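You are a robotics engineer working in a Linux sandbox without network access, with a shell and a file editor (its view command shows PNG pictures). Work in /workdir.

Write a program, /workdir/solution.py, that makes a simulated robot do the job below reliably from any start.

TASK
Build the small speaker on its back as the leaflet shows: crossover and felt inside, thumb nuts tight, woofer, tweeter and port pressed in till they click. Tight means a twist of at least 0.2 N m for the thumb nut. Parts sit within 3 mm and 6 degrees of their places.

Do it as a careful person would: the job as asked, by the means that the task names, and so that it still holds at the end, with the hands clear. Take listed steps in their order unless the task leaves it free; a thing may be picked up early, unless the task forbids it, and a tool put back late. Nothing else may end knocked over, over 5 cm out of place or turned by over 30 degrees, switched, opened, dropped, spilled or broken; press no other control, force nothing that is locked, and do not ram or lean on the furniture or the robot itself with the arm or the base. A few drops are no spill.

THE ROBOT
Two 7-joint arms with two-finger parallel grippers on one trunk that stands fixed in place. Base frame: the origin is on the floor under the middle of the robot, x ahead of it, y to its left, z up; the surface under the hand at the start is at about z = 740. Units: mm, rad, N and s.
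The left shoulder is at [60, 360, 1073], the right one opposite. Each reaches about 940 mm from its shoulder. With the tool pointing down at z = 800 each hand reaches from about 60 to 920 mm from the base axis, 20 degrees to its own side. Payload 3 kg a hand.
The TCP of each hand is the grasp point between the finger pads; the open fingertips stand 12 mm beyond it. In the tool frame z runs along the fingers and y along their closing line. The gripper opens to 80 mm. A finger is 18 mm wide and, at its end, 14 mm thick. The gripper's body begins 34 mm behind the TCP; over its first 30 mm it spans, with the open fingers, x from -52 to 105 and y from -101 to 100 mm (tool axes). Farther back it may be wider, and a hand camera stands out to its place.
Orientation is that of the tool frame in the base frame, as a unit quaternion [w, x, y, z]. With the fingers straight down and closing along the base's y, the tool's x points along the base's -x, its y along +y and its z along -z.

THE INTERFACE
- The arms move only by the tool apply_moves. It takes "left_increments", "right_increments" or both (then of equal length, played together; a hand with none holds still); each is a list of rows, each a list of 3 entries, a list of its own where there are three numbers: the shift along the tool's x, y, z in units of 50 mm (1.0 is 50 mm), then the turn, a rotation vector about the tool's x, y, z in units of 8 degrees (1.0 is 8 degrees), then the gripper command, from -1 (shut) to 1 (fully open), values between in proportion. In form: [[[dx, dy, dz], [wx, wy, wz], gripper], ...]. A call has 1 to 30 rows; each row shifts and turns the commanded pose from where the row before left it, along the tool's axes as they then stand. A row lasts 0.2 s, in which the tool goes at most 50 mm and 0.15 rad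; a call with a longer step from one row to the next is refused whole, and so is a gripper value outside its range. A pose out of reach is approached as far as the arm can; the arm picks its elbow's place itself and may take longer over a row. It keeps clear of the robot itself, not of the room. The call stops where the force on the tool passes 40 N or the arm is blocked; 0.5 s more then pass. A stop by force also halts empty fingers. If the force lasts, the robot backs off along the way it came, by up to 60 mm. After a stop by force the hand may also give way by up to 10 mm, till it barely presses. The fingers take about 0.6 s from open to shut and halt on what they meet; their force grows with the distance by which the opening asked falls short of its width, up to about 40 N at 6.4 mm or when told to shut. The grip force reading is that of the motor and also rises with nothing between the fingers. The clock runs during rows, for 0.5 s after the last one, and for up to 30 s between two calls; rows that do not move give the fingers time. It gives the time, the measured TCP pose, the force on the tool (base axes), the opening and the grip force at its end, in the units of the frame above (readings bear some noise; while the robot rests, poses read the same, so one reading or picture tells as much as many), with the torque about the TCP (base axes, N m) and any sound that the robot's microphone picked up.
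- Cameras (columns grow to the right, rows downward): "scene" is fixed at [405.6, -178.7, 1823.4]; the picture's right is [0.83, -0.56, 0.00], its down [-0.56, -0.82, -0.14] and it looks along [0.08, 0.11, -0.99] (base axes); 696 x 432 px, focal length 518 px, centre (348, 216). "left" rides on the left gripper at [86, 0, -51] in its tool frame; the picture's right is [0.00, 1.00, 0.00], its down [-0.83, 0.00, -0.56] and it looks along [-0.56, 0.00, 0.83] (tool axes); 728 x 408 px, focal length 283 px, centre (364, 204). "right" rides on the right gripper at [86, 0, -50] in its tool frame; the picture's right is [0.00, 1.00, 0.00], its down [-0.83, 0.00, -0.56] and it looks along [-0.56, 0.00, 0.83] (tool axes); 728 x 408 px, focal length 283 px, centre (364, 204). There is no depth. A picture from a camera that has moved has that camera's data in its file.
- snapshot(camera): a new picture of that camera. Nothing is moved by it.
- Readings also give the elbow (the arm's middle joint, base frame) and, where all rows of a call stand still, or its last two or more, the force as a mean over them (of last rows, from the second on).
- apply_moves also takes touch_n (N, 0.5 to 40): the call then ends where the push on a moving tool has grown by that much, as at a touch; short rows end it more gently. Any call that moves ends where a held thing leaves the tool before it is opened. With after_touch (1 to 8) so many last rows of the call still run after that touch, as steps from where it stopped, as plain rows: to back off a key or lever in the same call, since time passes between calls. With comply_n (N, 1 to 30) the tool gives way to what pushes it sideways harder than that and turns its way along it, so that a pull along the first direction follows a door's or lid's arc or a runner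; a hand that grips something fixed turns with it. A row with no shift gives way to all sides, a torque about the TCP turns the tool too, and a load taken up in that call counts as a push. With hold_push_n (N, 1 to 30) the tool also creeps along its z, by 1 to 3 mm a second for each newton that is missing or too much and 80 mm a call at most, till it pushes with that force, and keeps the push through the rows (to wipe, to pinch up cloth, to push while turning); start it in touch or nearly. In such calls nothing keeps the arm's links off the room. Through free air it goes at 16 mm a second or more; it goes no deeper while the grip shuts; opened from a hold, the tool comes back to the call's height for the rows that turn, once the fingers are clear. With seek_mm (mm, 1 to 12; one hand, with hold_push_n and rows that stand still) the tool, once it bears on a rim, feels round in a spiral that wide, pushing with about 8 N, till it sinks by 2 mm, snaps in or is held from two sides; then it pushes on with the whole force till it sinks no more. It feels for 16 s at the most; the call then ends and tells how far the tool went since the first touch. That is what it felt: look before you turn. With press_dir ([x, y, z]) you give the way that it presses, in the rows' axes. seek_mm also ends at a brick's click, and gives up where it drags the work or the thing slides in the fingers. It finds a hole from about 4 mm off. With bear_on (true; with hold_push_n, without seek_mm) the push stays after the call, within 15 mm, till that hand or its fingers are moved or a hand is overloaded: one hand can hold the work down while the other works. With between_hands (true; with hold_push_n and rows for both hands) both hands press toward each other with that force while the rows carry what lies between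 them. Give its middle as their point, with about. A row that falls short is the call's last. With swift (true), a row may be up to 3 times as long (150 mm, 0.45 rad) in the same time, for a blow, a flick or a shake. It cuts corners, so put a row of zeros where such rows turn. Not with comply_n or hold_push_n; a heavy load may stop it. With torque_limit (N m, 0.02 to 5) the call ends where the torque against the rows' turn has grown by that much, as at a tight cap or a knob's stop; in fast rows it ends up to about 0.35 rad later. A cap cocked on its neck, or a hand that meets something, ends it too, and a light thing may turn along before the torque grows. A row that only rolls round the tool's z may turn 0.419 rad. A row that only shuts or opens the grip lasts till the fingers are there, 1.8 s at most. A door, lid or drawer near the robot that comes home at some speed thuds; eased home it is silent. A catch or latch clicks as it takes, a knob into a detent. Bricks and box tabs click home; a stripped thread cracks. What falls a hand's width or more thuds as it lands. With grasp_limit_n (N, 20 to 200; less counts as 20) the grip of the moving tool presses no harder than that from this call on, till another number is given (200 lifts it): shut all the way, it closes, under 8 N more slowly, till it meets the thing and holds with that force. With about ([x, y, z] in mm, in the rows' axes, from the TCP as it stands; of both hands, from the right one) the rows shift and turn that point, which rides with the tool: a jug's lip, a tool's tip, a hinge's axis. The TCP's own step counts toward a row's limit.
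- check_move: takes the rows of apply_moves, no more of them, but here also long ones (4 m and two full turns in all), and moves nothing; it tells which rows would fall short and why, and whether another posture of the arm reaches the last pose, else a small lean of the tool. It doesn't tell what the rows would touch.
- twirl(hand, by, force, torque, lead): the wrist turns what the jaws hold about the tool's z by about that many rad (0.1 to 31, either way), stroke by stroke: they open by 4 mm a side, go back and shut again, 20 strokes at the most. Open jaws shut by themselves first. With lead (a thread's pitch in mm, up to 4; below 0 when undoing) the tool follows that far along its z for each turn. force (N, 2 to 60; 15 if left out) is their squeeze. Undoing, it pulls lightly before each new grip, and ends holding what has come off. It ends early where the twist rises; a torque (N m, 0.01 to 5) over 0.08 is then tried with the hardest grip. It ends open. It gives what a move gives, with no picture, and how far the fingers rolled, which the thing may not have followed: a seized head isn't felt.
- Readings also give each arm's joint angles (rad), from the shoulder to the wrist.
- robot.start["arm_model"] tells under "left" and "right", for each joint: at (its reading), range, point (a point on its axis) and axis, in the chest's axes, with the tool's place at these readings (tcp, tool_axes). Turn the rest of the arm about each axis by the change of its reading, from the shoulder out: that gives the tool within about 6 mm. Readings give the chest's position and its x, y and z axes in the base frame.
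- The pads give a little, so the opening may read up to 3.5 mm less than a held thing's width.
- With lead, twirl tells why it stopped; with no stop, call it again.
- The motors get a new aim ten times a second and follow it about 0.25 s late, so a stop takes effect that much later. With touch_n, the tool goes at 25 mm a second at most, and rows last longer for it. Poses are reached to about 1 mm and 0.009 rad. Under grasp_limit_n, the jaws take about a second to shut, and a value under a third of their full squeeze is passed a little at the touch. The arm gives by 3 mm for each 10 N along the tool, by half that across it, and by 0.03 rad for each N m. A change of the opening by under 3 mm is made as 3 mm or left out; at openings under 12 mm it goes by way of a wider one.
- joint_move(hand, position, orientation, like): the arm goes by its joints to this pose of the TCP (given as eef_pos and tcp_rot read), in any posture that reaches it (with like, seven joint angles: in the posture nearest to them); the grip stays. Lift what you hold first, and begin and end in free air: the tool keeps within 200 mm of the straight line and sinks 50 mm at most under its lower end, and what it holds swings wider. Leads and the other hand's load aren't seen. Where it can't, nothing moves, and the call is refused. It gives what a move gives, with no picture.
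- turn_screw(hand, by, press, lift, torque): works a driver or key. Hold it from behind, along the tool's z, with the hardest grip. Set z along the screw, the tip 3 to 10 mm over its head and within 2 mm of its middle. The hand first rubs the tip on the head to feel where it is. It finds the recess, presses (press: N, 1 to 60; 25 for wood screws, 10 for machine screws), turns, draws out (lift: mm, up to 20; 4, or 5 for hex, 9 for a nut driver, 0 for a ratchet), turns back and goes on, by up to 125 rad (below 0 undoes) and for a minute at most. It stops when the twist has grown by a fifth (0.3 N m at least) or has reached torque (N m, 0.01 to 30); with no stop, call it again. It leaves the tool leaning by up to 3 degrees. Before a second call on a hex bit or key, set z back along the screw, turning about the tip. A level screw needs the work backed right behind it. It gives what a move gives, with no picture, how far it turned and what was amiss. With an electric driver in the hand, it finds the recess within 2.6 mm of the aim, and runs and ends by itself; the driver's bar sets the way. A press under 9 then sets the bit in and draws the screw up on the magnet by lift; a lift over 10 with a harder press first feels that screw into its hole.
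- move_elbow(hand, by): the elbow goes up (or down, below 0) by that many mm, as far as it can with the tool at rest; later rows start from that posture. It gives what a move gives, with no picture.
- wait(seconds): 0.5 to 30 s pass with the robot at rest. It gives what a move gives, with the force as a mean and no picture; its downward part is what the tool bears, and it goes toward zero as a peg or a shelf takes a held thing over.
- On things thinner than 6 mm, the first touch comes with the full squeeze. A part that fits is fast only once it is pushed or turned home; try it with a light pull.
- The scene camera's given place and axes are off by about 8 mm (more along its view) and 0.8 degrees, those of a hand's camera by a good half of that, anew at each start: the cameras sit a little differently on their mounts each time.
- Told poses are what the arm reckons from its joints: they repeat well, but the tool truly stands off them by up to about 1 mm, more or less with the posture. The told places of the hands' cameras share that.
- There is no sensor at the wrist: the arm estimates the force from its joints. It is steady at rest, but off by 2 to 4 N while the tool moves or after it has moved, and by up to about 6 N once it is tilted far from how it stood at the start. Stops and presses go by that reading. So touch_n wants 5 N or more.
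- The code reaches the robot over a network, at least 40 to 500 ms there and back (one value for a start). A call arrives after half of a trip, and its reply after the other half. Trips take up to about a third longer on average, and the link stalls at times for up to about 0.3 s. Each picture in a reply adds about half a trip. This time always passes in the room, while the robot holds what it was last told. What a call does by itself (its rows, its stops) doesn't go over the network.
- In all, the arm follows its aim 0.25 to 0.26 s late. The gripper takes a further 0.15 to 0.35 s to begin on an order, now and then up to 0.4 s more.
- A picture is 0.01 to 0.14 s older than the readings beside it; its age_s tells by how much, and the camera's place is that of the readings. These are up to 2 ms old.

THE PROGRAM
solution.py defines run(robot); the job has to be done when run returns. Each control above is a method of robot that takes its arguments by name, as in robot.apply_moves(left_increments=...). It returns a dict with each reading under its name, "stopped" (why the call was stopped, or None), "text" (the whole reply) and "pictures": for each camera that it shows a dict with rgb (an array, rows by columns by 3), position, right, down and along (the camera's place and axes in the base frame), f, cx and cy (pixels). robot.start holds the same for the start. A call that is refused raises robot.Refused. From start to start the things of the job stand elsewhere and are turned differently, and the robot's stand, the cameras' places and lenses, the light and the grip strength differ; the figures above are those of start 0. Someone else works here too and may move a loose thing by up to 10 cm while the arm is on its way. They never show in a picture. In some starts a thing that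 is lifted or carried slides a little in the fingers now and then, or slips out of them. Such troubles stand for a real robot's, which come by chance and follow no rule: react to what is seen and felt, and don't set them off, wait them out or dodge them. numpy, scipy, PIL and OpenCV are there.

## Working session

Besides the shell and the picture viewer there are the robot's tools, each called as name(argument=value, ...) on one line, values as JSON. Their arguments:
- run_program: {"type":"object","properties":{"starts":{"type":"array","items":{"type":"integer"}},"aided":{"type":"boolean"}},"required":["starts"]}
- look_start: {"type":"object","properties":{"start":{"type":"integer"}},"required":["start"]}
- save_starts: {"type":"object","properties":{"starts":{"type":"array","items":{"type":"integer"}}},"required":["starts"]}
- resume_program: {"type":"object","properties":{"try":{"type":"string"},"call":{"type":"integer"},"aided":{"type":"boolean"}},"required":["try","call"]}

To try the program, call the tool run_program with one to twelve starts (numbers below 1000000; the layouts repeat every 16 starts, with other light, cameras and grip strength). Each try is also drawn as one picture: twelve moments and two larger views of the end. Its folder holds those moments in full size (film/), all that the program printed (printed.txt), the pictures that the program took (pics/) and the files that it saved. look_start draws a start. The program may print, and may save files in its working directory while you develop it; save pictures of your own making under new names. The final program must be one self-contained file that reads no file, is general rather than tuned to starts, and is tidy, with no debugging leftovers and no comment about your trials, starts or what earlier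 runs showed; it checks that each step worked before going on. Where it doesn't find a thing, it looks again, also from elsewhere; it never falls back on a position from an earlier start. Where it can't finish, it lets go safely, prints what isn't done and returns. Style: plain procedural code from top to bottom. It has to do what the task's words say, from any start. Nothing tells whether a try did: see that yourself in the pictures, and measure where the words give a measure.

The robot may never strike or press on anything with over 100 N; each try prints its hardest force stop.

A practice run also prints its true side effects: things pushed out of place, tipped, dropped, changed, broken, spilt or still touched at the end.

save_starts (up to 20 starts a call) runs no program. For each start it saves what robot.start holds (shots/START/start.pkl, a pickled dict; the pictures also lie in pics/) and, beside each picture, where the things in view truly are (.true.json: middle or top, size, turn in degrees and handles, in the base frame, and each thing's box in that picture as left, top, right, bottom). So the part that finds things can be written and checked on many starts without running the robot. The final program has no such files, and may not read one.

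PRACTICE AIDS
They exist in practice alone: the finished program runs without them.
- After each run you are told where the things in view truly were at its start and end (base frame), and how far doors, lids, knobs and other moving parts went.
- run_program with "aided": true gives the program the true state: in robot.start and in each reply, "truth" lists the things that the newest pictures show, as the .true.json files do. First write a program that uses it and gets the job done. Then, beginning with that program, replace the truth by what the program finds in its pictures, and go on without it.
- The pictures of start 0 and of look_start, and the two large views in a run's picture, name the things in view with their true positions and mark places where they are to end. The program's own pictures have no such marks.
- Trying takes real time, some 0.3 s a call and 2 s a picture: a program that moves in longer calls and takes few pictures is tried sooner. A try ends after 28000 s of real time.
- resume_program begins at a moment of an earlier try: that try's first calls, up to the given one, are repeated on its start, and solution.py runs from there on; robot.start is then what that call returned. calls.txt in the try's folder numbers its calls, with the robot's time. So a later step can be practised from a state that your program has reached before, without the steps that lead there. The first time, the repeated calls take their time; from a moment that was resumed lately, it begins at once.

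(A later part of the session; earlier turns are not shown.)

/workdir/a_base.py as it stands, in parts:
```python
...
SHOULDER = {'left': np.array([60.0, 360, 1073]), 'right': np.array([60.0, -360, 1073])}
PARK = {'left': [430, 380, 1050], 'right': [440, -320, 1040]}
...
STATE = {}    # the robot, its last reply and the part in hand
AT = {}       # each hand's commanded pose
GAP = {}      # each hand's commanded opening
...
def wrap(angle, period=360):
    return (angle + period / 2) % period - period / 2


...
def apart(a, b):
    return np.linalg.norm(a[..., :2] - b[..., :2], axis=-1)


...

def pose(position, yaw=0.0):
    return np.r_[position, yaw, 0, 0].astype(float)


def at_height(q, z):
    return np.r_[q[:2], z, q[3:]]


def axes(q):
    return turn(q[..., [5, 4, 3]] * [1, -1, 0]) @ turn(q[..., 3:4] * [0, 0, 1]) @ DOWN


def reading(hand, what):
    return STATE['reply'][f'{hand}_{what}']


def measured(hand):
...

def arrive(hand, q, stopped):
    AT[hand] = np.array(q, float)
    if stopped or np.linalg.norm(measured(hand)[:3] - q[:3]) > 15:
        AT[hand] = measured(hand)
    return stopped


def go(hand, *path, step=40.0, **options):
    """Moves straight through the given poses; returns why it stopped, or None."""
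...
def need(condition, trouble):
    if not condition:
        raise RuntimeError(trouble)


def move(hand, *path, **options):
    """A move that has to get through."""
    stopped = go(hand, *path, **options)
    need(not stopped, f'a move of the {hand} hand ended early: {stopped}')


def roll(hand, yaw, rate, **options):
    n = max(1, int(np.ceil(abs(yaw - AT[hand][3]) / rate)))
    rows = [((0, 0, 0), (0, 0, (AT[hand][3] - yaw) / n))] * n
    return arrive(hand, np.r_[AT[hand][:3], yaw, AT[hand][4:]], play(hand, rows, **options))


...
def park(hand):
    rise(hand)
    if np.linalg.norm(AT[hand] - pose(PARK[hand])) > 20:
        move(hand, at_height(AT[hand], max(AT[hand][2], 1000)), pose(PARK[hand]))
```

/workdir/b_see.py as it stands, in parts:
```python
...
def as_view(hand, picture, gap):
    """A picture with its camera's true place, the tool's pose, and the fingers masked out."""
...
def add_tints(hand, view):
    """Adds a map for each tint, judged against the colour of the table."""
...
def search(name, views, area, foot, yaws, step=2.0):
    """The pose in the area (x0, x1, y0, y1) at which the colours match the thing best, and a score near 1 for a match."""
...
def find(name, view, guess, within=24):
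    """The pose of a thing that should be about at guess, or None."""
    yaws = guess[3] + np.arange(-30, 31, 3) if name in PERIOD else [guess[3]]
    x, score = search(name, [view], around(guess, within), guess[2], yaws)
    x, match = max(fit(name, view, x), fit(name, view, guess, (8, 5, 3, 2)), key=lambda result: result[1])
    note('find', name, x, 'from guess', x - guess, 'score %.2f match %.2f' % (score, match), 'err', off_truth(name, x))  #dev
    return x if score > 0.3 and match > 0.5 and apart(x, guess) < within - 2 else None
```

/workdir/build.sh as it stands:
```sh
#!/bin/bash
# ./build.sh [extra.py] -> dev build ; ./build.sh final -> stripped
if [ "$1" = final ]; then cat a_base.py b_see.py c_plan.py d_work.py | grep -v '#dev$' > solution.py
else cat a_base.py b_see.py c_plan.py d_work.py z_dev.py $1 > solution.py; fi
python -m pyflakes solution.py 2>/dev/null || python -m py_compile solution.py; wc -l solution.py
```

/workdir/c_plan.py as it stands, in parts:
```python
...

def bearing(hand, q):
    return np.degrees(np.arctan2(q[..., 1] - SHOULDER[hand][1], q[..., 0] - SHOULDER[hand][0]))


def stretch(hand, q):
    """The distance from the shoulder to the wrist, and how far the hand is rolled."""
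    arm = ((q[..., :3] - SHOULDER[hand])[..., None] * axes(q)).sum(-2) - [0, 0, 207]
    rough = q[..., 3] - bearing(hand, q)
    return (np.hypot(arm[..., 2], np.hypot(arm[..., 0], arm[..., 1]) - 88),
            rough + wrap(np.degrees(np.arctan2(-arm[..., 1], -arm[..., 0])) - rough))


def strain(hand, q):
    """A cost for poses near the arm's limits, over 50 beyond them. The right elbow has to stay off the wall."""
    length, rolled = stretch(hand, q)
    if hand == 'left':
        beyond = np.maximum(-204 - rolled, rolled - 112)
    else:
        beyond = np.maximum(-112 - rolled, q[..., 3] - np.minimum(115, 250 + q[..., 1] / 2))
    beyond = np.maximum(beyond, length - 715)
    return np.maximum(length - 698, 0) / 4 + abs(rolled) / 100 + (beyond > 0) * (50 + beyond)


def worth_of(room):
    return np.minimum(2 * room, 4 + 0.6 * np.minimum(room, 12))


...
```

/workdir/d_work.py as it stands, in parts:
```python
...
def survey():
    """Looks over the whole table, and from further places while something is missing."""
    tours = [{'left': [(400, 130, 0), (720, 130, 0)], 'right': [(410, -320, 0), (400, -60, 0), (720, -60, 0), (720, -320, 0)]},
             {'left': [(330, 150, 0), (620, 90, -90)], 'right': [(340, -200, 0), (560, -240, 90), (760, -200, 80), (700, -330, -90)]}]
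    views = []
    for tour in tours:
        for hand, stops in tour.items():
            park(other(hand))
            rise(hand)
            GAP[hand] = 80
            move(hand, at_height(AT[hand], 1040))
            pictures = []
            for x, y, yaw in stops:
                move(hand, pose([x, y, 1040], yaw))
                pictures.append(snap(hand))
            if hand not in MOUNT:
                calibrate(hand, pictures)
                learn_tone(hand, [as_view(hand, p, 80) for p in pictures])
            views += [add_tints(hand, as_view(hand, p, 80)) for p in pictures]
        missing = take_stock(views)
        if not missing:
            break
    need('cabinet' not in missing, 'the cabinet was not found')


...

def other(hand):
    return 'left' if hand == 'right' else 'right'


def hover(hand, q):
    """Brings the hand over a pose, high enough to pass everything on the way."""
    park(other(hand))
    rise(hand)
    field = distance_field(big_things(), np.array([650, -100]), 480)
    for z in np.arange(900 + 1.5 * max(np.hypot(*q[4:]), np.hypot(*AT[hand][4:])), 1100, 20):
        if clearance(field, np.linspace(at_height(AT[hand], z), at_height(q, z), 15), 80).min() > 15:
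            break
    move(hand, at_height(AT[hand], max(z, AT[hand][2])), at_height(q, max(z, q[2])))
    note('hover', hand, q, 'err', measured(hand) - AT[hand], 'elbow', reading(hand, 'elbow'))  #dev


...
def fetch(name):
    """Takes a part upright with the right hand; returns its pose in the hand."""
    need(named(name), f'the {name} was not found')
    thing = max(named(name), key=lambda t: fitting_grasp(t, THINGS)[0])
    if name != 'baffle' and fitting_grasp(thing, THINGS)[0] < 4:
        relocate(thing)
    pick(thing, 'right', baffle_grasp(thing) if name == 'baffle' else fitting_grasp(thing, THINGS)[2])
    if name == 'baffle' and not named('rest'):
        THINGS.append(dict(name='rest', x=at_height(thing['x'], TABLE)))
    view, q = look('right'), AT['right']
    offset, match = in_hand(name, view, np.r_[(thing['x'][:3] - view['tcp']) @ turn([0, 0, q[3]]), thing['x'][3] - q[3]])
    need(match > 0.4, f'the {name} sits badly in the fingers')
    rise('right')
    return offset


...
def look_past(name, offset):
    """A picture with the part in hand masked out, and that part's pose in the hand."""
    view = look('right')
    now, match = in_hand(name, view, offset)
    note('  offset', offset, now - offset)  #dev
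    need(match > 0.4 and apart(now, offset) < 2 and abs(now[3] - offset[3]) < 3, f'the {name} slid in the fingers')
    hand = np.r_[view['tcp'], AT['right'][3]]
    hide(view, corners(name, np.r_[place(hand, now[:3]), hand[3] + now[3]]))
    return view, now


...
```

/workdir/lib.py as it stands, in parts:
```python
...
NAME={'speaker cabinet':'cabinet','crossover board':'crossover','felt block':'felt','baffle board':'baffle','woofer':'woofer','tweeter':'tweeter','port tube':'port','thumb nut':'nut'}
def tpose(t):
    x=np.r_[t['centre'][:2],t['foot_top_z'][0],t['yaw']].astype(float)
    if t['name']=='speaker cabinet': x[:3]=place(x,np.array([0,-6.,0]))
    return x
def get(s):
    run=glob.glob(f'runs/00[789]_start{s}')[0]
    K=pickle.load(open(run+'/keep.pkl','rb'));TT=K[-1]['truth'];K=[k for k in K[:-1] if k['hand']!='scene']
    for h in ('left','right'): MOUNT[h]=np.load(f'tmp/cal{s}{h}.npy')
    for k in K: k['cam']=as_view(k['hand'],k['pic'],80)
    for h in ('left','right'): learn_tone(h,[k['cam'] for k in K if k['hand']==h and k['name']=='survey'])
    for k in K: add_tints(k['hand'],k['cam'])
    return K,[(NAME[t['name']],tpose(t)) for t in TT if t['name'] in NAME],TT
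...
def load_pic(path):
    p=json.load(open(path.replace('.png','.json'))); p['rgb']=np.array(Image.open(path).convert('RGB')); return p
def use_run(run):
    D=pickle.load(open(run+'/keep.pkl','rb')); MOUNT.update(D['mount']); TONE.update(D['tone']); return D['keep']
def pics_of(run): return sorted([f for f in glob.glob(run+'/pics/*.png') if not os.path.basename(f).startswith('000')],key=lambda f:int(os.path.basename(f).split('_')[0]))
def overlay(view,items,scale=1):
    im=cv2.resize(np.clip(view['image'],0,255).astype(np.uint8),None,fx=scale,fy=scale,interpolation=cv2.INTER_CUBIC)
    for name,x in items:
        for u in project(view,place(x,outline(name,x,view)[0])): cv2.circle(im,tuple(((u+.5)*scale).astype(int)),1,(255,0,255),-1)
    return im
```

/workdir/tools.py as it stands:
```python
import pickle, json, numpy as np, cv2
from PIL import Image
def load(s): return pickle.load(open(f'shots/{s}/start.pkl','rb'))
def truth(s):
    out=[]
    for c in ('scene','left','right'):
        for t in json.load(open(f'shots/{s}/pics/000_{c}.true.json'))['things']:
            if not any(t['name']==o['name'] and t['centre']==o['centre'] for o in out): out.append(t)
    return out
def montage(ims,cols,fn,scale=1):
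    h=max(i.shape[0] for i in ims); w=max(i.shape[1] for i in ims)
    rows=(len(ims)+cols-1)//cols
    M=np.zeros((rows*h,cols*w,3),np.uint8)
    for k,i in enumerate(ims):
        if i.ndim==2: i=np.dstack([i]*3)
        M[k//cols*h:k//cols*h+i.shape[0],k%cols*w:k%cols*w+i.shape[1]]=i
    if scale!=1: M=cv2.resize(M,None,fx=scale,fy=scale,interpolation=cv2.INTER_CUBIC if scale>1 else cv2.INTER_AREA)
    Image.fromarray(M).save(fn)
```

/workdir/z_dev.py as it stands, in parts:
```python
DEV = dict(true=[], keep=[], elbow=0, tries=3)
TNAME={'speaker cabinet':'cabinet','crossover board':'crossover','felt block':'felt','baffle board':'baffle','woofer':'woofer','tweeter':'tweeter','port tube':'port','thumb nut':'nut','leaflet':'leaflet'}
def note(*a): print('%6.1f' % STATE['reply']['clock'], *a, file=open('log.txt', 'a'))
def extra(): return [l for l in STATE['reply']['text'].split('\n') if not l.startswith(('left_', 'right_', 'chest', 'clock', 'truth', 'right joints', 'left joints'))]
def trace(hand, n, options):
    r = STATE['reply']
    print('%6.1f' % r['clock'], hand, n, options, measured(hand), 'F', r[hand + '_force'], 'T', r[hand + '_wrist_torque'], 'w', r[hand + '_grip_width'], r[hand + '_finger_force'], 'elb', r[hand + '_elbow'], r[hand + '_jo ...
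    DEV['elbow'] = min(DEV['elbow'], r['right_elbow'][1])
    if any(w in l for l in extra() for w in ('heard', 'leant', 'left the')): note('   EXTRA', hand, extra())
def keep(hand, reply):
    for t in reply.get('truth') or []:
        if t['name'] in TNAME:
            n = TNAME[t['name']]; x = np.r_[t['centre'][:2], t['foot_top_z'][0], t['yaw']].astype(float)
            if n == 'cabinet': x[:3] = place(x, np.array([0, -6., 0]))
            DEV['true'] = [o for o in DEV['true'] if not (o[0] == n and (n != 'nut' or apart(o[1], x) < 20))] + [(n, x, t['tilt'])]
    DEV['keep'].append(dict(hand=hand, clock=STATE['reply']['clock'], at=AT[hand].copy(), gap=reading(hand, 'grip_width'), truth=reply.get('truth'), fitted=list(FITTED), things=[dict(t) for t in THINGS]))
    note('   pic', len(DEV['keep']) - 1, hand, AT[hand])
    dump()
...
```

```bash
cd /workdir && awk '$1>=145 && $1<=162' runs/024_start35/trace.txt | cut -c1-420; sed -n 1,200p runs/024_start39/printed.txt | tail -3; python - <<'EOF'
import re,numpy as np
for l in open('runs/024_start46/trace.txt'):
    t=float(l.split()[0])
    if 205<t<262 and ' right ' in l:
        m=re.search(r'right (\d+) .*?\} (\[.*?\]).*elb (\[.*?\]) (\[.*?\])',l); print(t,*m.groups())
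EOF
```

```text
 147.4 left 11 {} [ 861.8    6.1  970.2 -194.1   45.1  -11.4] F [3.1, -0.3, 2.1] T [0.09, 0.34, -0.22] w 23.5 25.8 elb [340.0, 246.1, 1196.2] [0.38, 0.93, 0.019, 1.208, -0.529, 0.227, -2.536] None []
 151.7 left 12 {} [ 650.4 -194.   970.1 -184.5   46.1   -3.8] F [1.1, 0.7, 1.9] T [0.03, 0.37, -0.2] w 23.5 25.8 elb [214.0, 133.0, 1251.0] [1.093, 0.757, -0.4, 1.477, -0.693, 0.438, -1.78] None ['left hand out of reach, approached as far as the arm can: row 9 (row 9: the arm would meet the other arm; short by 27.0 mm and 0.017 rad)']
 154.3 left 41 {'touch_n': 6} [ 650.6 -193.7  935.8 -184.1   46.1   -3.3] F [3.9, -0.5, 3.6] T [0.03, 0.69, -0.07] w 23.5 26.3 elb [197.0, 105.1, 1225.1] [1.239, 0.869, -0.595, 1.489, -0.452, 0.351, -1.871] None ['left hand out of reach, approached as far as the arm can: row 8 (row 8: the arm would meet the other arm; short by 5.0 mm and 0.0 rad)']
 155.0 left 41 {'touch_n': 6} [ 650.5 -194.1  934.4 -184.2   46.1   -3.2] F [4.2, -2.2, 2.8] T [0.16, 0.66, 0.08] w 23.5 26.4 elb [197.0, 105.3, 1224.0] [1.239, 0.873, -0.595, 1.489, -0.454, 0.349, -1.869] None ['left hand out of reach, approached as far as the arm can: row 1 (row 1: the arm would meet the other arm; short by 4.0 mm and 0.0 rad)']
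 156.0 left 2 {} [ 650.3 -193.4  969.8 -184.1   45.9   -3.2] F [4.0, -0.8, 0.9] T [0.12, 0.44, -0.22] w 23.5 26.1 elb [194.0, 114.9, 1242.1] [1.234, 0.805, -0.581, 1.496, -0.459, 0.396, -1.906] None []
 158.3 left 5 {} [ 650.4 -193.5  969.4 -184.1   46.1   -3.3] F [4.2, -0.8, 2.0] T [0.17, 0.48, -0.18] w 23.5 25.7 elb [194.0, 114.9, 1242.1] [1.236, 0.806, -0.581, 1.496, -0.459, 0.394, -1.906] None ['left hand out of reach, approached as far as the arm can: row 2 (row 2: the arm would meet the other arm; short by 37.0 mm and 0.017 rad)']
 160.4 left 41 {'touch_n': 6} [ 650.4 -194.1  937.8 -184.2   46.1   -3.2] F [5.2, 0.3, 3.2] T [0.03, 0.69, 0.0] w 23.5 26.0 elb [198.0, 106.9, 1226.9] [1.232, 0.862, -0.585, 1.489, -0.471, 0.356, -1.862] None ['left hand out of reach, approached as far as the arm can: row 8 (row 8: the arm would meet the other arm; short by 5.0 mm and 0.0 rad)']
 161.2 left 41 {'touch_n': 6} [ 650.4 -194.1  937.9 -184.1   46.1   -3.3] F [5.2, 0.2, 3.3] T [0.03, 0.69, 0.0] w 23.5 26.0 elb [198.0, 106.9, 1226.9] [1.232, 0.86, -0.585, 1.489, -0.471, 0.356, -1.862] None ['left hand out of reach, approached as far as the arm can: row 1 (row 1: the arm would meet the other arm; short by 5.0 mm and 0.0 rad)']
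crossover: the crossover slid in the fingers
crossover: a move of the right hand ended early: stopped in row 7 (right hand): the arm was blocked (forearm on something outside); the commanded pose is now the measured one
Not done: crossover, felt, baffle, thumb nut 1 on its stud, thumb nut 1 tight, thumb nut 2 on its stud, thumb nut 2 tight, thumb nut 3 on its stud, thumb nut 3 tight, thumb nut 4 on its stud, thumb nut 4 tight, port, woofer, tweeter
205.3 6 [ 447.7 -418.5  755.2   -9.9    0.     0. ] [248.1, -393.9, 1338.0] [-0.19, 0.368, 0.021, 2.691, -0.08, 0.084, 0.082]
206.5 1 [ 447.8 -418.5  755.    -9.9    0.     0. ] [248.1, -393.9, 1338.0] [-0.19, 0.368, 0.021, 2.691, -0.082, 0.082, 0.084]
209.1 8 [ 447.4 -419.   900.9   -9.9    0.     0.1] [98.0, -362.1, 1396.9] [-0.229, -0.138, 0.08, 2.749, 0.024, 0.532, 0.003]
213.8 15 [ 665.6 -229.7  990.1  100.1    0.2   -0.1] [231.9, -350.0, 1351.2] [-0.103, 0.307, 0.34, 1.895, -0.127, 0.956, -1.452]
217.5 5 [ 743.5 -257.7  900.3  100.     0.3    0.2] [312.9, -359.1, 1279.1] [-0.084, 0.641, 0.278, 1.621, -0.208, 0.904, -1.477]
219.6 7 [ 743.5 -258.1  867.2  100.     0.2    0. ] [323.9, -359.0, 1265.0] [-0.077, 0.693, 0.265, 1.625, -0.223, 0.85, -1.468]
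221.3 1 [ 743.1 -259.   867.   100.     0.2    0. ] [324.0, -359.0, 1266.0] [-0.079, 0.691, 0.265, 1.628, -0.223, 0.848, -1.47]
222.9 5 [ 742.6 -258.4  854.   100.     0.2    0. ] [328.2, -359.1, 1259.9] [-0.075, 0.712, 0.26, 1.63, -0.229, 0.827, -1.464]
228.3 3 [ 744.9 -259.4  847.8  100.    -0.1    0.1] [331.0, -359.1, 1255.1] [-0.073, 0.731, 0.258, 1.611, -0.232, 0.831, -1.466]
229.6 1 [ 744.9 -259.4  847.8  100.    -0.1    0.1] [331.0, -359.1, 1255.1] [-0.073, 0.731, 0.258, 1.611, -0.232, 0.831, -1.466]
230.9 3 [ 744.8 -259.   900.4  100.    -0.1    0.1] [315.0, -359.1, 1277.1] [-0.086, 0.648, 0.279, 1.609, -0.209, 0.916, -1.478]
233.3 2 [ 743.3 -257.9  899.9  100.    -0.1    0.1] [314.0, -359.2, 1278.0] [-0.086, 0.642, 0.279, 1.616, -0.209, 0.913, -1.477]
235.0 1 [ 744.  -260.1  900.2  100.    -0.1    0.1] [313.9, -360.0, 1278.0] [-0.087, 0.644, 0.279, 1.614, -0.209, 0.915, -1.48]
238.0 12 [ 744.7 -259.8  842.5  100.    -0.1    0.1] [333.0, -358.9, 1253.1] [-0.073, 0.74, 0.258, 1.613, -0.236, 0.822, -1.464]
239.1 1 [ 744.9 -260.   842.6  100.     0.    -0. ] [333.0, -358.9, 1253.1] [-0.075, 0.738, 0.258, 1.614, -0.236, 0.82, -1.464]
242.6 8 [ 744.4 -260.1  842.2  280.     0.1   -0.1] [320.1, -274.0, 1250.9] [0.412, 0.747, -0.316, 1.616, 0.288, 0.822, 1.375]
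243.8 1 [ 744.4 -260.1  842.5  -80.     0.1   -0.1] [320.0, -274.0, 1252.0] [0.412, 0.747, -0.314, 1.616, 0.288, 0.822, 1.375]
246.1 8 [ 744.  -259.8  842.5 -259.7    0.1   -0.2] [333.0, -362.0, 1253.0] [-0.091, 0.74, 0.278, 1.618, -0.26, 0.819, -1.456]
247.5 1 [ 744.4 -260.   842.   100.1    0.2   -0.3] [333.0, -362.0, 1253.0] [-0.087, 0.742, 0.274, 1.616, -0.26, 0.82, -1.45]
249.8 8 [ 744.6 -260.8  841.7  279.7    0.2    0. ] [319.8, -273.2, 1251.0] [0.421, 0.75, -0.328, 1.614, 0.304, 0.824, 1.37]
251.1 1 [ 744.  -260.   843.   -79.9    0.1    0.1] [318.9, -273.0, 1252.0] [0.422, 0.747, -0.326, 1.618, 0.302, 0.824, 1.365]
253.3 8 [ 744.1 -259.3  842.6 -259.4   -0.1   -0.1] [332.9, -360.0, 1253.0] [-0.082, 0.74, 0.269, 1.613, -0.248, 0.824, -1.468]
254.6 1 [ 744.1 -259.6  842.4  100.1   -0.1    0.1] [332.9, -360.0, 1253.0] [-0.082, 0.74, 0.267, 1.613, -0.244, 0.824, -1.463]
257.3 8 [ 744.2 -260.7  842.   279.7    0.1   -0.1] [320.1, -274.9, 1251.0] [0.407, 0.747, -0.309, 1.616, 0.283, 0.822, 1.384]
258.5 1 [ 744.4 -260.2  842.6  -79.9    0.1   -0.1] [320.1, -275.0, 1252.1] [0.407, 0.745, -0.307, 1.614, 0.281, 0.824, 1.379]
260.9 8 [ 744.7 -260.6  842.6 -259.8   -0.1   -0.1] [333.0, -358.8, 1253.1] [-0.072, 0.738, 0.255, 1.611, -0.236, 0.824, -1.468]
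```

```bash
cd /workdir && cat > tmp/q3.py <<'EOF'
exec(open('lib.py').read())
import sys
def view_of(run,i,K):
    k=K[i]; f=pics_of(run)[i]; return add_tints(k['hand'],as_view(k['hand'],load_pic(f),k['gap'])),k
ims=[]
for run,t,name in (('runs/024_start39',63.8,'crossover'),('runs/024_start39',129.5,'crossover'),('runs/024_start46',845.4,'port'),('runs/024_start44',187.9,'baffle')):
    K=use_run(run); i=[j for j,k in enumerate(K) if abs(k['clock']-t)<.2][-1]
    v,k=view_of(run,i,K)
    T=[(NAME[t['name']],tpose(t)) for t in k['truth'] if NAME.get(t['name']) in (name,'cabinet')]
    print(T,[t['tilt'] for t in k['truth'] if NAME.get(t['name'])==name])
    ims.append(overlay(v,T))
Image.fromarray(np.vstack([np.hstack(ims[:2]),np.hstack(ims[2:])])).save('tmp/a.png')
EOF
python tmp/q3.py
```

```text
[('cabinet', array([667.06, -61.84, 740.  , -82.  ])), ('crossover', array([713., -55., 853.,  99.]))] [0]
[('cabinet', array([667.06, -61.84, 740.  , -82.  ])), ('crossover', array([671., -83., 959.,  96.]))] [0]
[('cabinet', array([ 656.11, -211.86,  740.  , -101.  ])), ('port', array([427., -44., 740.,  75.]))] [1]
[('cabinet', array([ 661., -125.,  740.,  -90.])), ('baffle', array([ 662., -126.,  852.,  -90.]))] [0]
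```

View /workdir/tmp/a.png

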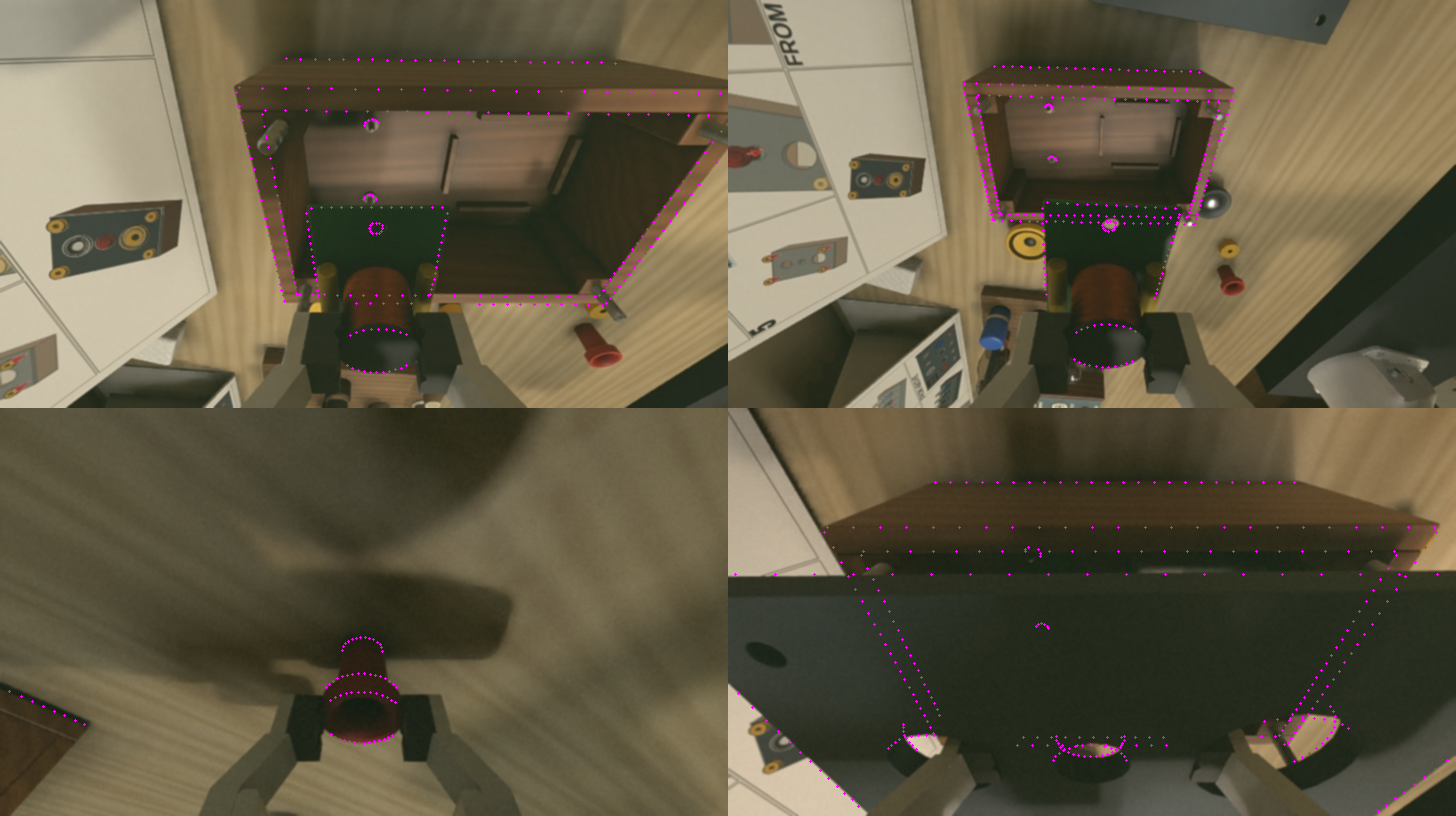

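```bash
cd /workdir && cat > e4.py <<'EOF'

def show(tag):
    r = STATE['reply']
    print('%6.1f' % r['clock'], tag, measured('right'), 'elb', r['right_elbow'], r['right_joint angles'], r['stopped'], extra(), file=open('log.txt', 'a'))
def elbow(by):
    STATE['reply'] = STATE['robot'].move_elbow(hand='right', by=by); show('elbow %d' % by)
def mv(x, y, z, yaw):
    go('right', pose([x, y, z], yaw)); show('mv')
def run(robot):
    STATE.update(robot=robot, reply=robot.start, held=None)
    for hand in SHOULDER:
        AT[hand], GAP[hand] = measured(hand), 80
    print(list(robot.start.keys()), robot.start['arm_model']['right'])
    park('left'); show('start')
    mv(440, -50, 900, 78); mv(670, -80, 990, 100); mv(430, -55, 900, 50); elbow(100)
    mv(440, -320, 1040, 0); elbow(100)
    mv(400, -60, 1040, 0); elbow(100); mv(720, -60, 1040, 0); elbow(100); mv(720, -320, 1040, 0); elbow(100)
    mv(710, -300, 900, 78); elbow(100); mv(710, -300, 890, 78); mv(710, -300, 900, 78); elbow(-30); elbow(60)
    r = STATE['reply']; j = np.array(r['right_joint angles'])
    for d in (0.4,):
        like = j + [d, 0, -d, 0, d * .8, 0, 0]
        try:
            STATE['reply'] = robot.joint_move(hand='right', position=r['right_eef_pos'], orientation=r['right_tcp_rot'], like=[float(v) for v in like]); show('joint')
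        except robot.Refused as e: print(e)
    AT['right'] = measured('right')
    mv(710, -300, 890, 78); mv(710, -300, 900, 78); mv(450, -400, 900, 30); elbow(100); mv(700, -400, 900, 40); elbow(100); mv(600, -200, 900, -80); elbow(100); mv(710, -300, 900, 78); elbow(100)
EOF
./build.sh e4.py
```

```text
1170 solution.py
```

run_program(starts=[46], aided=true)

```text
start 46: the program ran to its end; ended at 52 s after 30 calls; force stops 0; side effects: none; picture: runs/025_start46/film.png
truly, at the start (base frame, mm): speaker cabinet middle [668.0, -210.0, 789.0], turned -90.0 degrees; crossover board middle [655.0, -67.0, 754.0], turned -95.0 degrees; felt block middle [757.0, -62.0, 753.0], turned -71.0 degrees; baffle board middle [690.0, -405.0, 766.0], turned -80.0 degrees; woofer middle [628.0, 40.0, 759.0], turned 59.0 degrees; tweeter middle [718.0, 29.0, 752.0], turned 140.0 degrees; port tube middle [428.0, -44.0, 758.0], turned 75.0 degrees; thumb nut middle [503.0, -285.0, 747.0], turned 118.0 degrees; thumb nut middle [481.0, -64.0, 747.0], turned 119.0 degrees; thumb nut middle [448.0, -419.0, 747.0], turned 108.0 degrees; thumb nut middle [438.0, -202.0, 747.0], turned 89.0 degrees; short glass valve middle [641.0, 205.0, 788.0], turned -90.0 degrees; metal valve middle [703.0, 145.0, 779.0], turned -90.0 degrees; transformer module middle [703.0, 205.0, 775.0], turned -90.0 degrees; tall glass valve middle [765.0, 205.0, 802.0], turned -90.0 degrees; lamp lens middle [572.0, 134.0, 754.0], turned -90.0 degrees
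truly, at the end (base frame, mm): speaker cabinet middle [668.0, -210.0, 789.0], turned -90.0 degrees; crossover board middle [655.0, -67.0, 754.0], turned -95.0 degrees; felt block middle [757.0, -62.0, 753.0], turned -71.0 degrees; baffle board middle [690.0, -405.0, 766.0], turned -80.0 degrees; woofer middle [628.0, 40.0, 759.0], turned 59.0 degrees; tweeter middle [718.0, 29.0, 752.0], turned 140.0 degrees; port tube middle [428.0, -44.0, 758.0], turned 75.0 degrees; thumb nut middle [503.0, -285.0, 747.0], turned 118.0 degrees; thumb nut middle [481.0, -64.0, 747.0], turned 119.0 degrees; thumb nut middle [448.0, -419.0, 747.0], turned 108.0 degrees; thumb nut middle [438.0, -202.0, 747.0], turned 89.0 degrees; leaflet middle [934.0, -200.0, 873.0], turned -90.0 degrees; control knob middle [572.0, 275.0, 754.0], turned -90.0 degrees; control knob middle [572.0, 228.0, 754.0], turned -90.0 degrees; short glass valve middle [641.0, 205.0, 788.0], turned -90.0 degrees; preamp chassis middle [650.0, 505.0, 792.0], turned -90.0 degrees
['stopped', 'text', 'clock', 'left_eef_pos', 'left_tcp_rot', 'left_force', 'left_wrist_torque', 'left_grip_width', 'left_finger_force', 'left_joint angles', 'left_elbow', 'right_eef_pos', 'right_tcp_rot', 'right_force', 'right_wrist_torque', 'right_grip_width', 'right_finger_force', 'right_joint angles', 'right_elbow', 'chest position', 'chest axes', 'truth', 'pictures', 'arm_model'] {'at': [0.01309, -0.38554, 0.07802, 2.41187, 0.03316, 1.11474, 0.07069], 'range': [[-2.86234, 2.86234], [-1.72788, 1.72788], [-2.86234, 2.86234], [0.10472, 3.03687], [-2.86234, 2.86234], [-0.57596, 3.12414], [-3.64774, 2.07694]], 'point': [[60.0, -360.0, 0.0], [60.0, -360.0, 0.0], [-58.8, -361.6, 292.8], [17.3, -354.1, 323.7], [397.2, -324.4, 228.5], [397.2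, -324.4, 228.5], [484.9, -318.1, 121.5]], 'axis': [[0.0, 0.0, 1.0], [-0.0131, 0.9999, 0.0], [-0.376, -0.0049, 0.9266], [-0.0853, 0.9959, -0.0293], [0.8954, 0.0637, -0.4407], [-0.0708, 0.9975, 0.0004], [-0.0005, 0.0003, -1.0]], 'slides': [False, False, False, False, False, False, False], 'tcp': [484.9, -318.1, 21.5], 'tool_axes': [[-1.0, -0.0003, 0.0005], [-0.0003, 1.0, 0.0003], [-0.0005, 0.0003, -1.0]]}
```

```bash
cd /workdir && cut -c1-260 runs/025_start46/log.txt
```

```text
   2.6 start [ 485.  -318.1 1094.2    0.    -0.1    0. ] elb [17.1, -354.0, 1397.0] [0.014, -0.386, 0.079, 2.412, 0.033, 1.115, 0.07] None []
   5.5 mv [439.6 -49.9 900.1  78.2  -0.1  -0.2] elb [159.0, -294.1, 1377.1] [0.377, 0.119, 0.304, 2.426, -0.066, 0.606, -0.632] None []
   7.5 mv [669.4 -80.1 991.2 100.2  -0.1  -0.2] elb [262.0, -294.0, 1320.9] [0.22, 0.459, 0.248, 1.655, -0.126, 1.049, -1.243] None []
   9.6 mv [428.9 -55.5 900.5  50.1   0.3   0.1] elb [148.0, -297.0, 1381.2] [0.415, 0.086, 0.271, 2.473, -0.044, 0.581, -0.15] None []
  10.6 elbow 100 [429.4 -55.4 900.6  50.2   0.2   0.2] elb [149.2, -297.1, 1381.1] [0.414, 0.087, 0.272, 2.47, -0.042, 0.586, -0.159] None ['right hand out of reach, approached as far as the arm can: row 1']
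  12.8 mv [ 439.8 -320.2 1040.6   -0.3   -0.1    0.5] elb [-11.1, -365.1, 1392.1] [0.084, -0.476, 0.017, 2.634, 0.017, 0.984, 0.096] None []
  13.8 elbow 100 [ 439.9 -320.2 1040.4   -0.2   -0.1    0.1] elb [-10.9, -364.0, 1392.1] [0.084, -0.475, 0.019, 2.634, 0.014, 0.984, 0.096] None ['right hand out of reach, approached as far as the arm can: row 1']
  15.9 mv [ 399.5  -60.5 1040.6   -0.3   -0.1   -0.1] elb [40.0, -332.0, 1398.0] [0.298, -0.269, 0.412, 2.424, 0.129, 0.97, 0.628] None []
  16.8 elbow 100 [ 399.5  -60.5 1040.5   -0.2   -0.1    0.1] elb [39.0, -332.1, 1398.1] [0.3, -0.271, 0.408, 2.426, 0.133, 0.969, 0.623] None ['right hand out of reach, approached as far as the arm can: row 1']
  19.1 mv [ 718.9  -60.7 1040.6   -0.2   -0.2    0.1] elb [294.9, -281.9, 1285.8] [0.232, 0.613, 0.272, 1.285, -0.159, 1.269, 0.508] None []
  20.0 elbow 100 [ 718.9  -60.6 1040.3   -0.2   -0.1    0.1] elb [294.0, -282.1, 1287.0] [0.232, 0.609, 0.272, 1.292, -0.161, 1.262, 0.51] None ['right hand out of reach, approached as far as the arm can: row 1']
  22.1 mv [ 719.6 -319.9 1040.    -0.1   -0.1    0.2] elb [252.1, -363.1, 1337.1] [-0.094, 0.374, 0.178, 1.648, -0.066, 1.127, 0.103] None []
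  23.1 elbow 100 [ 719.6 -319.9 1039.9   -0.2   -0.1    0.1] elb [252.1, -363.1, 1337.1] [-0.093, 0.375, 0.178, 1.646, -0.07, 1.129, 0.106] None ['right hand out of reach, approached as far as the arm can: row 1']
  25.8 mv [ 710.3 -299.6  900.3   78.1   -0.1    0.1] elb [290.0, -383.0, 1303.1] [-0.222, 0.545, 0.349, 1.798, -0.237, 0.845, -1.124] None []
  26.8 elbow 100 [ 710.1 -299.7  900.    78.1   -0.2    0. ] elb [291.1, -383.0, 1303.1] [-0.222, 0.545, 0.349, 1.798, -0.237, 0.845, -1.124] None ['right hand out of reach, approached as far as the arm can: row 1']
  27.6 mv [ 710.  -299.6  889.9   78.1   -0.2    0. ] elb [293.9, -382.8, 1299.0] [-0.218, 0.562, 0.344, 1.798, -0.244, 0.827, -1.119] None []
  28.5 mv [ 709.8 -300.   900.3   78.1   -0.1    0.2] elb [289.9, -383.1, 1304.1] [-0.222, 0.543, 0.349, 1.799, -0.236, 0.843, -1.124] None []
  30.0 elbow -30 [ 709.8 -300.   900.4   78.1   -0.1    0.1] elb [297.1, -456.9, 1276.0] [-0.63, 0.712, 0.838, 1.772, -0.637, 0.955, -0.89] None []
  31.4 elbow 60 [ 709.9 -299.9  900.5   78.    -0.1    0.2] elb [291.1, -394.0, 1301.0] [-0.293, 0.559, 0.429, 1.796, -0.293, 0.853, -1.089] None ['right hand out of reach, approached as far as the arm can: row 1']
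  32.8 joint [ 710.3 -299.5  900.6   78.1   -0.1    0.2] elb [288.1, -355.9, 1307.1] [-0.035, 0.518, 0.14, 1.801, -0.089, 0.829, -1.215] None []
  33.6 mv [ 709.4 -300.7  889.9   78.1   -0.2    0. ] elb [291.9, -356.8, 1303.0] [-0.035, 0.536, 0.138, 1.806, -0.094, 0.81, -1.213] None []
  34.5 mv [ 709.2 -300.2  900.2   78.1   -0.2    0. ] elb [286.9, -356.9, 1307.0] [-0.037, 0.517, 0.141, 1.805, -0.093, 0.829, -1.215] None []
  37.3 mv [ 449.4 -399.2  899.3   29.8   -0.1   -0. ] elb [98.9, -362.9, 1397.0] [-0.113, -0.134, 0.014, 2.751, 0.002, 0.527, -0.62] None []
  38.2 elbow 100 [ 449.4 -399.2  899.3   29.8   -0.1   -0. ] elb [98.9, -362.9, 1397.0] [-0.113, -0.134, 0.014, 2.751, 0.002, 0.527, -0.62] None ['right hand out of reach, approached as far as the arm can: row 1']
  41.0 mv [ 699.2 -400.7  900.1   39.9    0.    -0.1] elb [279.0, -378.1, 1314.9] [-0.096, 0.482, 0.037, 1.859, -0.026, 0.803, -0.742] None []
  42.0 elbow 100 [ 699.1 -400.8  900.    39.9    0.    -0.1] elb [279.0, -378.1, 1314.9] [-0.096, 0.482, 0.037, 1.859, -0.026, 0.803, -0.742] None ['right hand out of reach, approached as far as the arm can: row 1']
  45.7 mv [ 599.5 -201.2  900.6  -80.6    0.2   -0.1] elb [216.0, -296.0, 1353.0] [0.482, 0.29, -0.195, 2.173, 0.082, 0.684, 1.637] None []
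  46.6 elbow 100 [ 599.6 -200.5  900.5  -80.3    0.1   -0.1] elb [216.0, -296.0, 1353.0] [0.48, 0.29, -0.194, 2.171, 0.084, 0.686, 1.632] None ['right hand out of reach, approached as far as the arm can: row 1']
  51.4 mv [ 709.2 -300.4  900.5   77.8   -0.2   -0.1] elb [288.0, -363.0, 1307.0] [-0.084, 0.52, 0.194, 1.806, -0.134, 0.831, -1.182] None []
  52.3 elbow 100 [ 709.1 -300.7  900.3   77.8   -0.2   -0.1] elb [288.0, -363.0, 1307.0] [-0.084, 0.52, 0.194, 1.805, -0.134, 0.831, -1.182] None ['right hand out of reach, approached as far as the arm can: row 1']
```

```bash
cd /workdir
python - <<'EOF'
s=open('a_base.py').read()
a=s.index('def arrive('); b=s.index('def go(')
s=s[:a]+'''def arrive(hand, q, stopped):
    """Notes where the hand is after a move to q; returns why it didn't get there, or None."""
    off = np.linalg.norm(measured(hand)[:3] - q[:3]) > 4
    AT[hand] = measured(hand) if stopped or off else np.array(q, float)
    return stopped or ('out of reach' if off and 'out of reach' in STATE['reply']['text'] else None)


'''+s[b:]
a=s.index('def roll(')
s=s[:a]+'''def wrist(q):
    return q[..., :3] - 207 * axes(q)[..., 2]


def bearing(hand, point):
    return np.degrees(np.arctan2(point[..., 1] - SHOULDER[hand][1], point[..., 0] - SHOULDER[hand][0]))


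def travel(hand, *path):
    """Moves through free air, then brings the elbow back over the arm: it wanders aside, toward the wall."""
    move(hand, *path)
    q, joints = AT[hand], np.array(reading(hand, 'joint angles'))
    ahead = np.radians(bearing(hand, wrist(q)))
    if abs(joints[0] - ahead) > 0.2:
        joints[[0, 2]] = ahead, 0
        try:
            STATE['reply'] = STATE['robot'].joint_move(hand=hand, position=q[:3].tolist(), like=joints.tolist(),
                                                       orientation=np.roll(Rot.from_matrix(axes(q)).as_quat(), 1).tolist())
            trace(hand, 0, 'joint')  #dev
            need(not arrive(hand, q, STATE['reply']['stopped']), f'the {hand} elbow met something')
        except STATE['robot'].Refused as reason:
            print(f'The {hand} elbow stays as it is: {reason}')


'''+s[a:]
s=s.replace("move(hand, at_height(AT[hand], max(AT[hand][2], 1000)), pose(PARK[hand]))","travel(hand, at_height(AT[hand], max(AT[hand][2], 1000)), pose(PARK[hand]))")
s=s.replace('''def pose(position''','''def other(hand):
    return 'left' if hand == 'right' else 'right'


def pose(position''')
open('a_base.py','w').write(s)

s=open('c_plan.py').read()
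a=s.index('def bearing('); b=s.index('def stretch(')
s=s[:a]+s[b:]
a=s.index('def strain('); b=s.index('def worth_of(')
s=s[:a]+'''def strain(hand, q):
    """A cost for poses near the arm's limits, over 50 beyond them.
    The arm also has to stay off the parked hand, and the right one off the wall."""
    length, rolled = stretch(hand, q)
    if hand == 'left':
        beyond = np.maximum(-204 - rolled, rolled - 112)
    else:
        beyond = np.max([-112 - rolled, q[..., 3] - np.minimum(115, 250 + q[..., 1] / 2), -450 - wrist(q)[..., 1]], 0)
    arm = np.linspace((wrist(q) + SHOULDER[hand]) / 2, wrist(q), 4)
    beyond = np.max([beyond, length - 715, 210 - apart(arm, np.array(PARK[other(hand)])).min(0)], 0)
    return np.maximum(length - 698, 0) / 4 + abs(rolled) / 100 + (beyond > 0) * (50 + beyond)


'''+s[b:]
open('c_plan.py','w').write(s)

s=open('d_work.py').read()
s=s.replace('''def other(hand):
    return 'left' if hand == 'right' else 'right'


''','')
s=s.replace("move(hand, pose([x, y, 1040], yaw))","travel(hand, pose([x, y, 1040], yaw))")
s=s.replace("    move(hand, at_height(AT[hand], max(z, AT[hand][2])), at_height(q, max(z, q[2])))","    travel(hand, at_height(AT[hand], max(z, AT[hand][2])), at_height(q, max(z, q[2])))")
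s=s.replace("need(match > 0.4, f'the {name} sits badly","need(match > 0.25, f'the {name} sits badly")
s=s.replace("need(match > 0.4 and apart(now, offset) < 2","need(match > 0.25 and apart(now, offset) < 2")
open('d_work.py','w').write(s)

s=open('b_see.py').read()
s=s.replace("    return x if score > 0.3 and match > 0.5 and apart(x, guess) < within - 2 else None",
"    sure = score > 0.3 and match > 0.5 or score > 0.12 and match > 0.4 and apart(x, guess) < 3\n    return x if sure and apart(x, guess) < within - 2 else None")
open('b_see.py','w').write(s)

s=open('z_dev.py').read()
s=s.replace("    DEV['elbow'] = min(DEV['elbow'], r['right_elbow'][1])\n","    DEV['elbow'] = min(DEV['elbow'], r['right_elbow'][1])\n    if r['right_elbow'][1] < -400: note('   ELBOW', r['right_elbow'], measured('right'))\n    watch(r)\n")
s=s.replace("('heard', 'leant', 'left the')","('heard', 'leant', 'left the', 'out of reach', 'blocked', 'stops so far')")
s=s.replace("    for t in reply.get('truth') or []:\n        if t['name'] in TNAME:\n            n =","    watch(reply)\n    for t in reply.get('truth') or []:\n        if t['name'] in TNAME:\n            n =")
s+='''
def watch(r):
    last = DEV.setdefault('last', {}); held = STATE.get('held')
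    seen = []
    for t in r.get('truth') or []:
        c = np.array(t['centre'], float); n = t['name']
        same = [k for k in last if k[0] == n and k not in seen]
        k = min(same, key=lambda k: np.linalg.norm(last[k][0] - c)) if same else None
        if k is not None and np.linalg.norm(last[k][0] - c) > 12 and len(same) + sum(s[0] == n for s in seen) < {'thumb nut': 4, 'leaflet': 2, 'control knob': 9, 'short glass valve': 9, 'transformer module': 9, 'metal valve': 9, 'tall glass valve': 9}.get(n, 1): k = None
        if k is None: k = (n, sum(kk[0] == n for kk in last)); last[k] = (c, t['yaw'], t.get('tilt', 0))
        seen.append(k)
        near = [h for h in SHOULDER if np.linalg.norm(measured(h)[:3] - c) < 50]
        if held and TNAME.get(n) == held['thing']['name'] and near:
            q = measured(held['hand']); rel = np.r_[(c - q[:3]) @ axes(q), wrap(t['yaw'] - q[3]), t.get('tilt', 0)]
            if 'rel' in held and (np.linalg.norm(rel[:3] - held['rel'][:3]) > 1.9 or abs(wrap(rel[3] - held['rel'][3])) > 2 or abs(rel[4] - held['rel'][4]) > 2):
                note('   SLID', n, rel - held['rel'], 'tilt', rel[4], 'at', q); held['rel'] = rel
            held.setdefault('rel', rel)
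        elif (np.linalg.norm(last[k][0] - c) > 6 or abs(t.get('tilt', 0) - last[k][2]) > 5) and not near:
            note('   MOVED', n, last[k][0], '->', c, 'yaw', last[k][1], t['yaw'], 'tilt', t.get('tilt'), 'hands', measured('left')[:3], measured('right')[:3])
        last[k] = (c, t['yaw'], t.get('tilt', 0))
'''
s=s.replace("tries=3","tries=4")
open('z_dev.py','w').write(s)
EOF
./build.sh; cat tmp/p4.py; timeout 550 python tmp/p4.py 0 16 2>&1 | cut -c1-170 | tail -120
```

```text
1190 solution.py
import sys,time; sys.path.insert(0,'.')
from lib import *
D=pickle.load(open('tmp/layouts.pkl','rb'))
def show(g):
    w,h,q,m=g; a=np.radians(q[3]); l=q[4]*np.cos(a)+q[5]*np.sin(a); c=-q[4]*np.sin(a)+q[5]*np.cos(a)
    return f'{h[0]} m{m:.0f} y{q[3]:.0f} l{l:.0f} c{c:.0f} s{stretch(h,q)[0]:.0f}'
def reloc(t,extra=[]):
    g=any_grasp(t,THINGS)
    if g[3]<5:
        g2=any_grasp(t,big_things())
        if g2[3]>g[3]+2:
            for o in without(t,small_parts()):
                if clearance(distance_field([o],t['x'],240),g2[2][None],GRIPS[t['name']][2])[0]<5: out.append('BLK'); reloc(o,extra)
            g=any_grasp(t,THINGS)
    q,x=free_spot(g[1],g[2],t['x'],GRIPS[t['name']][2],without(t,THINGS)+extra)
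    out.append(f"{t['name'][:3]}({t['x'][0]:.0f},{t['x'][1]:.0f}) {show(g)}->({x[0]:.0f},{x[1]:.0f}) s{stretch(g[1],q)[0]:.0f} y{q[3]:.0f}"); t['x']=x
for L in range(int(sys.argv[1]),int(sys.argv[2])):
    t0=time.time(); out=[]
    THINGS[:]=[dict(name=n,x=x.copy()) for n,x in D[L]]
    goal,inway=cabinet_goal(); cab=named('cabinet')[0]
    out.append(f"drag {(goal-cab['x'])[:2]} {time.time()-t0:.0f}s")
    for t in inway: reloc(t,sweep(cab,goal))
    cab['x']=goal; out.append('||')
    for name in ('crossover','felt','baffle','nut','nut','nut','nut','port','woofer','tweeter'):
        if name=='baffle': b=named('baffle')[0]; b['name']='rest'; b['x'][2]=740; continue
        t=max(named(name),key=lambda t:fitting_grasp(t,THINGS)[0])
        for k in range(3):
            if fitting_grasp(t,THINGS)[0]>4: break
            reloc(t)
        else: out.append('FAIL')
        THINGS[:]=without(t,THINGS)
    print(L,' | '.join(out),round(time.time()-t0,1),flush=True)
0 drag [0. 0.] 3s | || | cro(608,63) l m13 y-49 l-0 c-0 s545->(595,95) s519 y-34 | fel(777,33) l m13 y-21 l3 c-2 s698->(595,95) s510 y-21 | twe(688,144) l m14 y51 l0 c-0 
1 drag [0. 0.] 4s | || | fel(848,-83) r m13 y16 l21 c1 s698->(625,-25) s526 y31 | nut(577,-182) r m19 y12 l20 c-0 s421->(535,-70) s430 y27 | nut(830,-485) r m17 y-64 l11 
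2 drag [0. 0.] 3s | || | fel(764,30) l m16 y12 l0 c0 s698->(445,50) s420 y-33 | nut(663,9) l m16 y-85 l20 c0 s587->(430,-70) s440 y-55 | twe(725,124) l m16 y-41 l-0 c0 s6
3 drag [-100.    0.] 2s | fel(568,-18) r m18 y2 l0 c0 s535->(490,-25) s470 y32 | por(556,-121) r m43 y26 l0 c0 s471->(460,-145) s377 y26 | || | cro(867,5) l m26 y-194 l-4
4 drag [0. 0.] 3s | || | cro(795,-139) r m10 y23 l0 c4 s688->(535,80) s571 y53 | fel(718,125) l m16 y-72 l-6 c0 s634->(535,80) s497 y-42 | nut(787,12) l m12 y-3 l9 c-1 s6
5 drag [0. 0.] 2s | || | nut(780,-2) l m12 y-140 l-9 c8 s690->(505,50) s491 y-50 | twe(810,97) l m20 y-20 l5 c0 s698->(670,65) s583 y-20 8.1
6 drag [-100.    0.] 3s | nut(619,-4) l m40 y-33 l0 c-0 s589->(535,65) s484 y-33 | || | fel(834,54) l m14 y-10 l16 c-1 s698->(655,65) s533 y-25 | nut(774,138) l m14 y47 l
7 drag [0. 0.] 5s | || | fel(918,185) l m-4 y-183 l-43 c1 s683->(445,-70) s493 y-153 7.7
8 drag [0. 0.] 4s | || | fel(783,0) l m12 y-65 l11 c0 s698->(460,50) s406 y-80 | nut(587,-258) r m16 y28 l20 c-0 s413->(580,-340) s433 y73 | nut(544,-174) r m13 y21 l19 c
9 drag [0. 0.] 4s | || | fel(562,50) l m36 y-114 l0 c-0 s513->(550,65) s495 y-39 | nut(779,-119) r m9 y-36 l-20 c9 s699->(625,80) s689 y9 | woo(769,56) l m13 y-40 l0 c-0 
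10 drag [0. 0.] 3s | || | fel(698,158) l m12 y-79 l-16 c-0 s620->(580,95) s563 y-34 | nut(532,-206) r m13 y50 l20 c-0 s381->(565,80) s538 y50 | twe(761,78) l m31 y-21 l-0
11 drag [0. 0.] 3s | || | fel(770,89) l m20 y-6 l-0 c-0 s681->(430,95) s383 y-36 | nut(693,137) l m16 y53 l-0 c0 s594->(490,65) s448 y-22 7.3
12 drag [0. 0.] 6s | || | fel(568,28) l m35 y-84 l-0 c0 s530->(505,50) s467 y-39 | por(772,22) l m13 y12 l3 c0 s698->(505,50) s454 y-33 | twe(913,115) l m-4 y-203 l-52 c-
13 drag [-50.   0.] 4s | nut(472,-75) r m13 y30 l0 c0 s427->(520,-385) s388 y-0 | || | fel(763,45) l m20 y-11 l-0 c0 s692->(655,95) s574 y-26 | nut(807,-71) r m7 y-32 l16
14 drag [0. 0.] 2s | || | cro(655,-67) l m13 y-58 l0 c0 s652->(445,50) s418 y-43 5.3
15 drag [-25.   0.] 2s | || | fel(825,-5) r m8 y22 l20 c-0 s710->(475,125) s511 y52 | por(781,99) l m12 y-47 l-3 c0 s695->(670,50) s614 y-32 6.5
```

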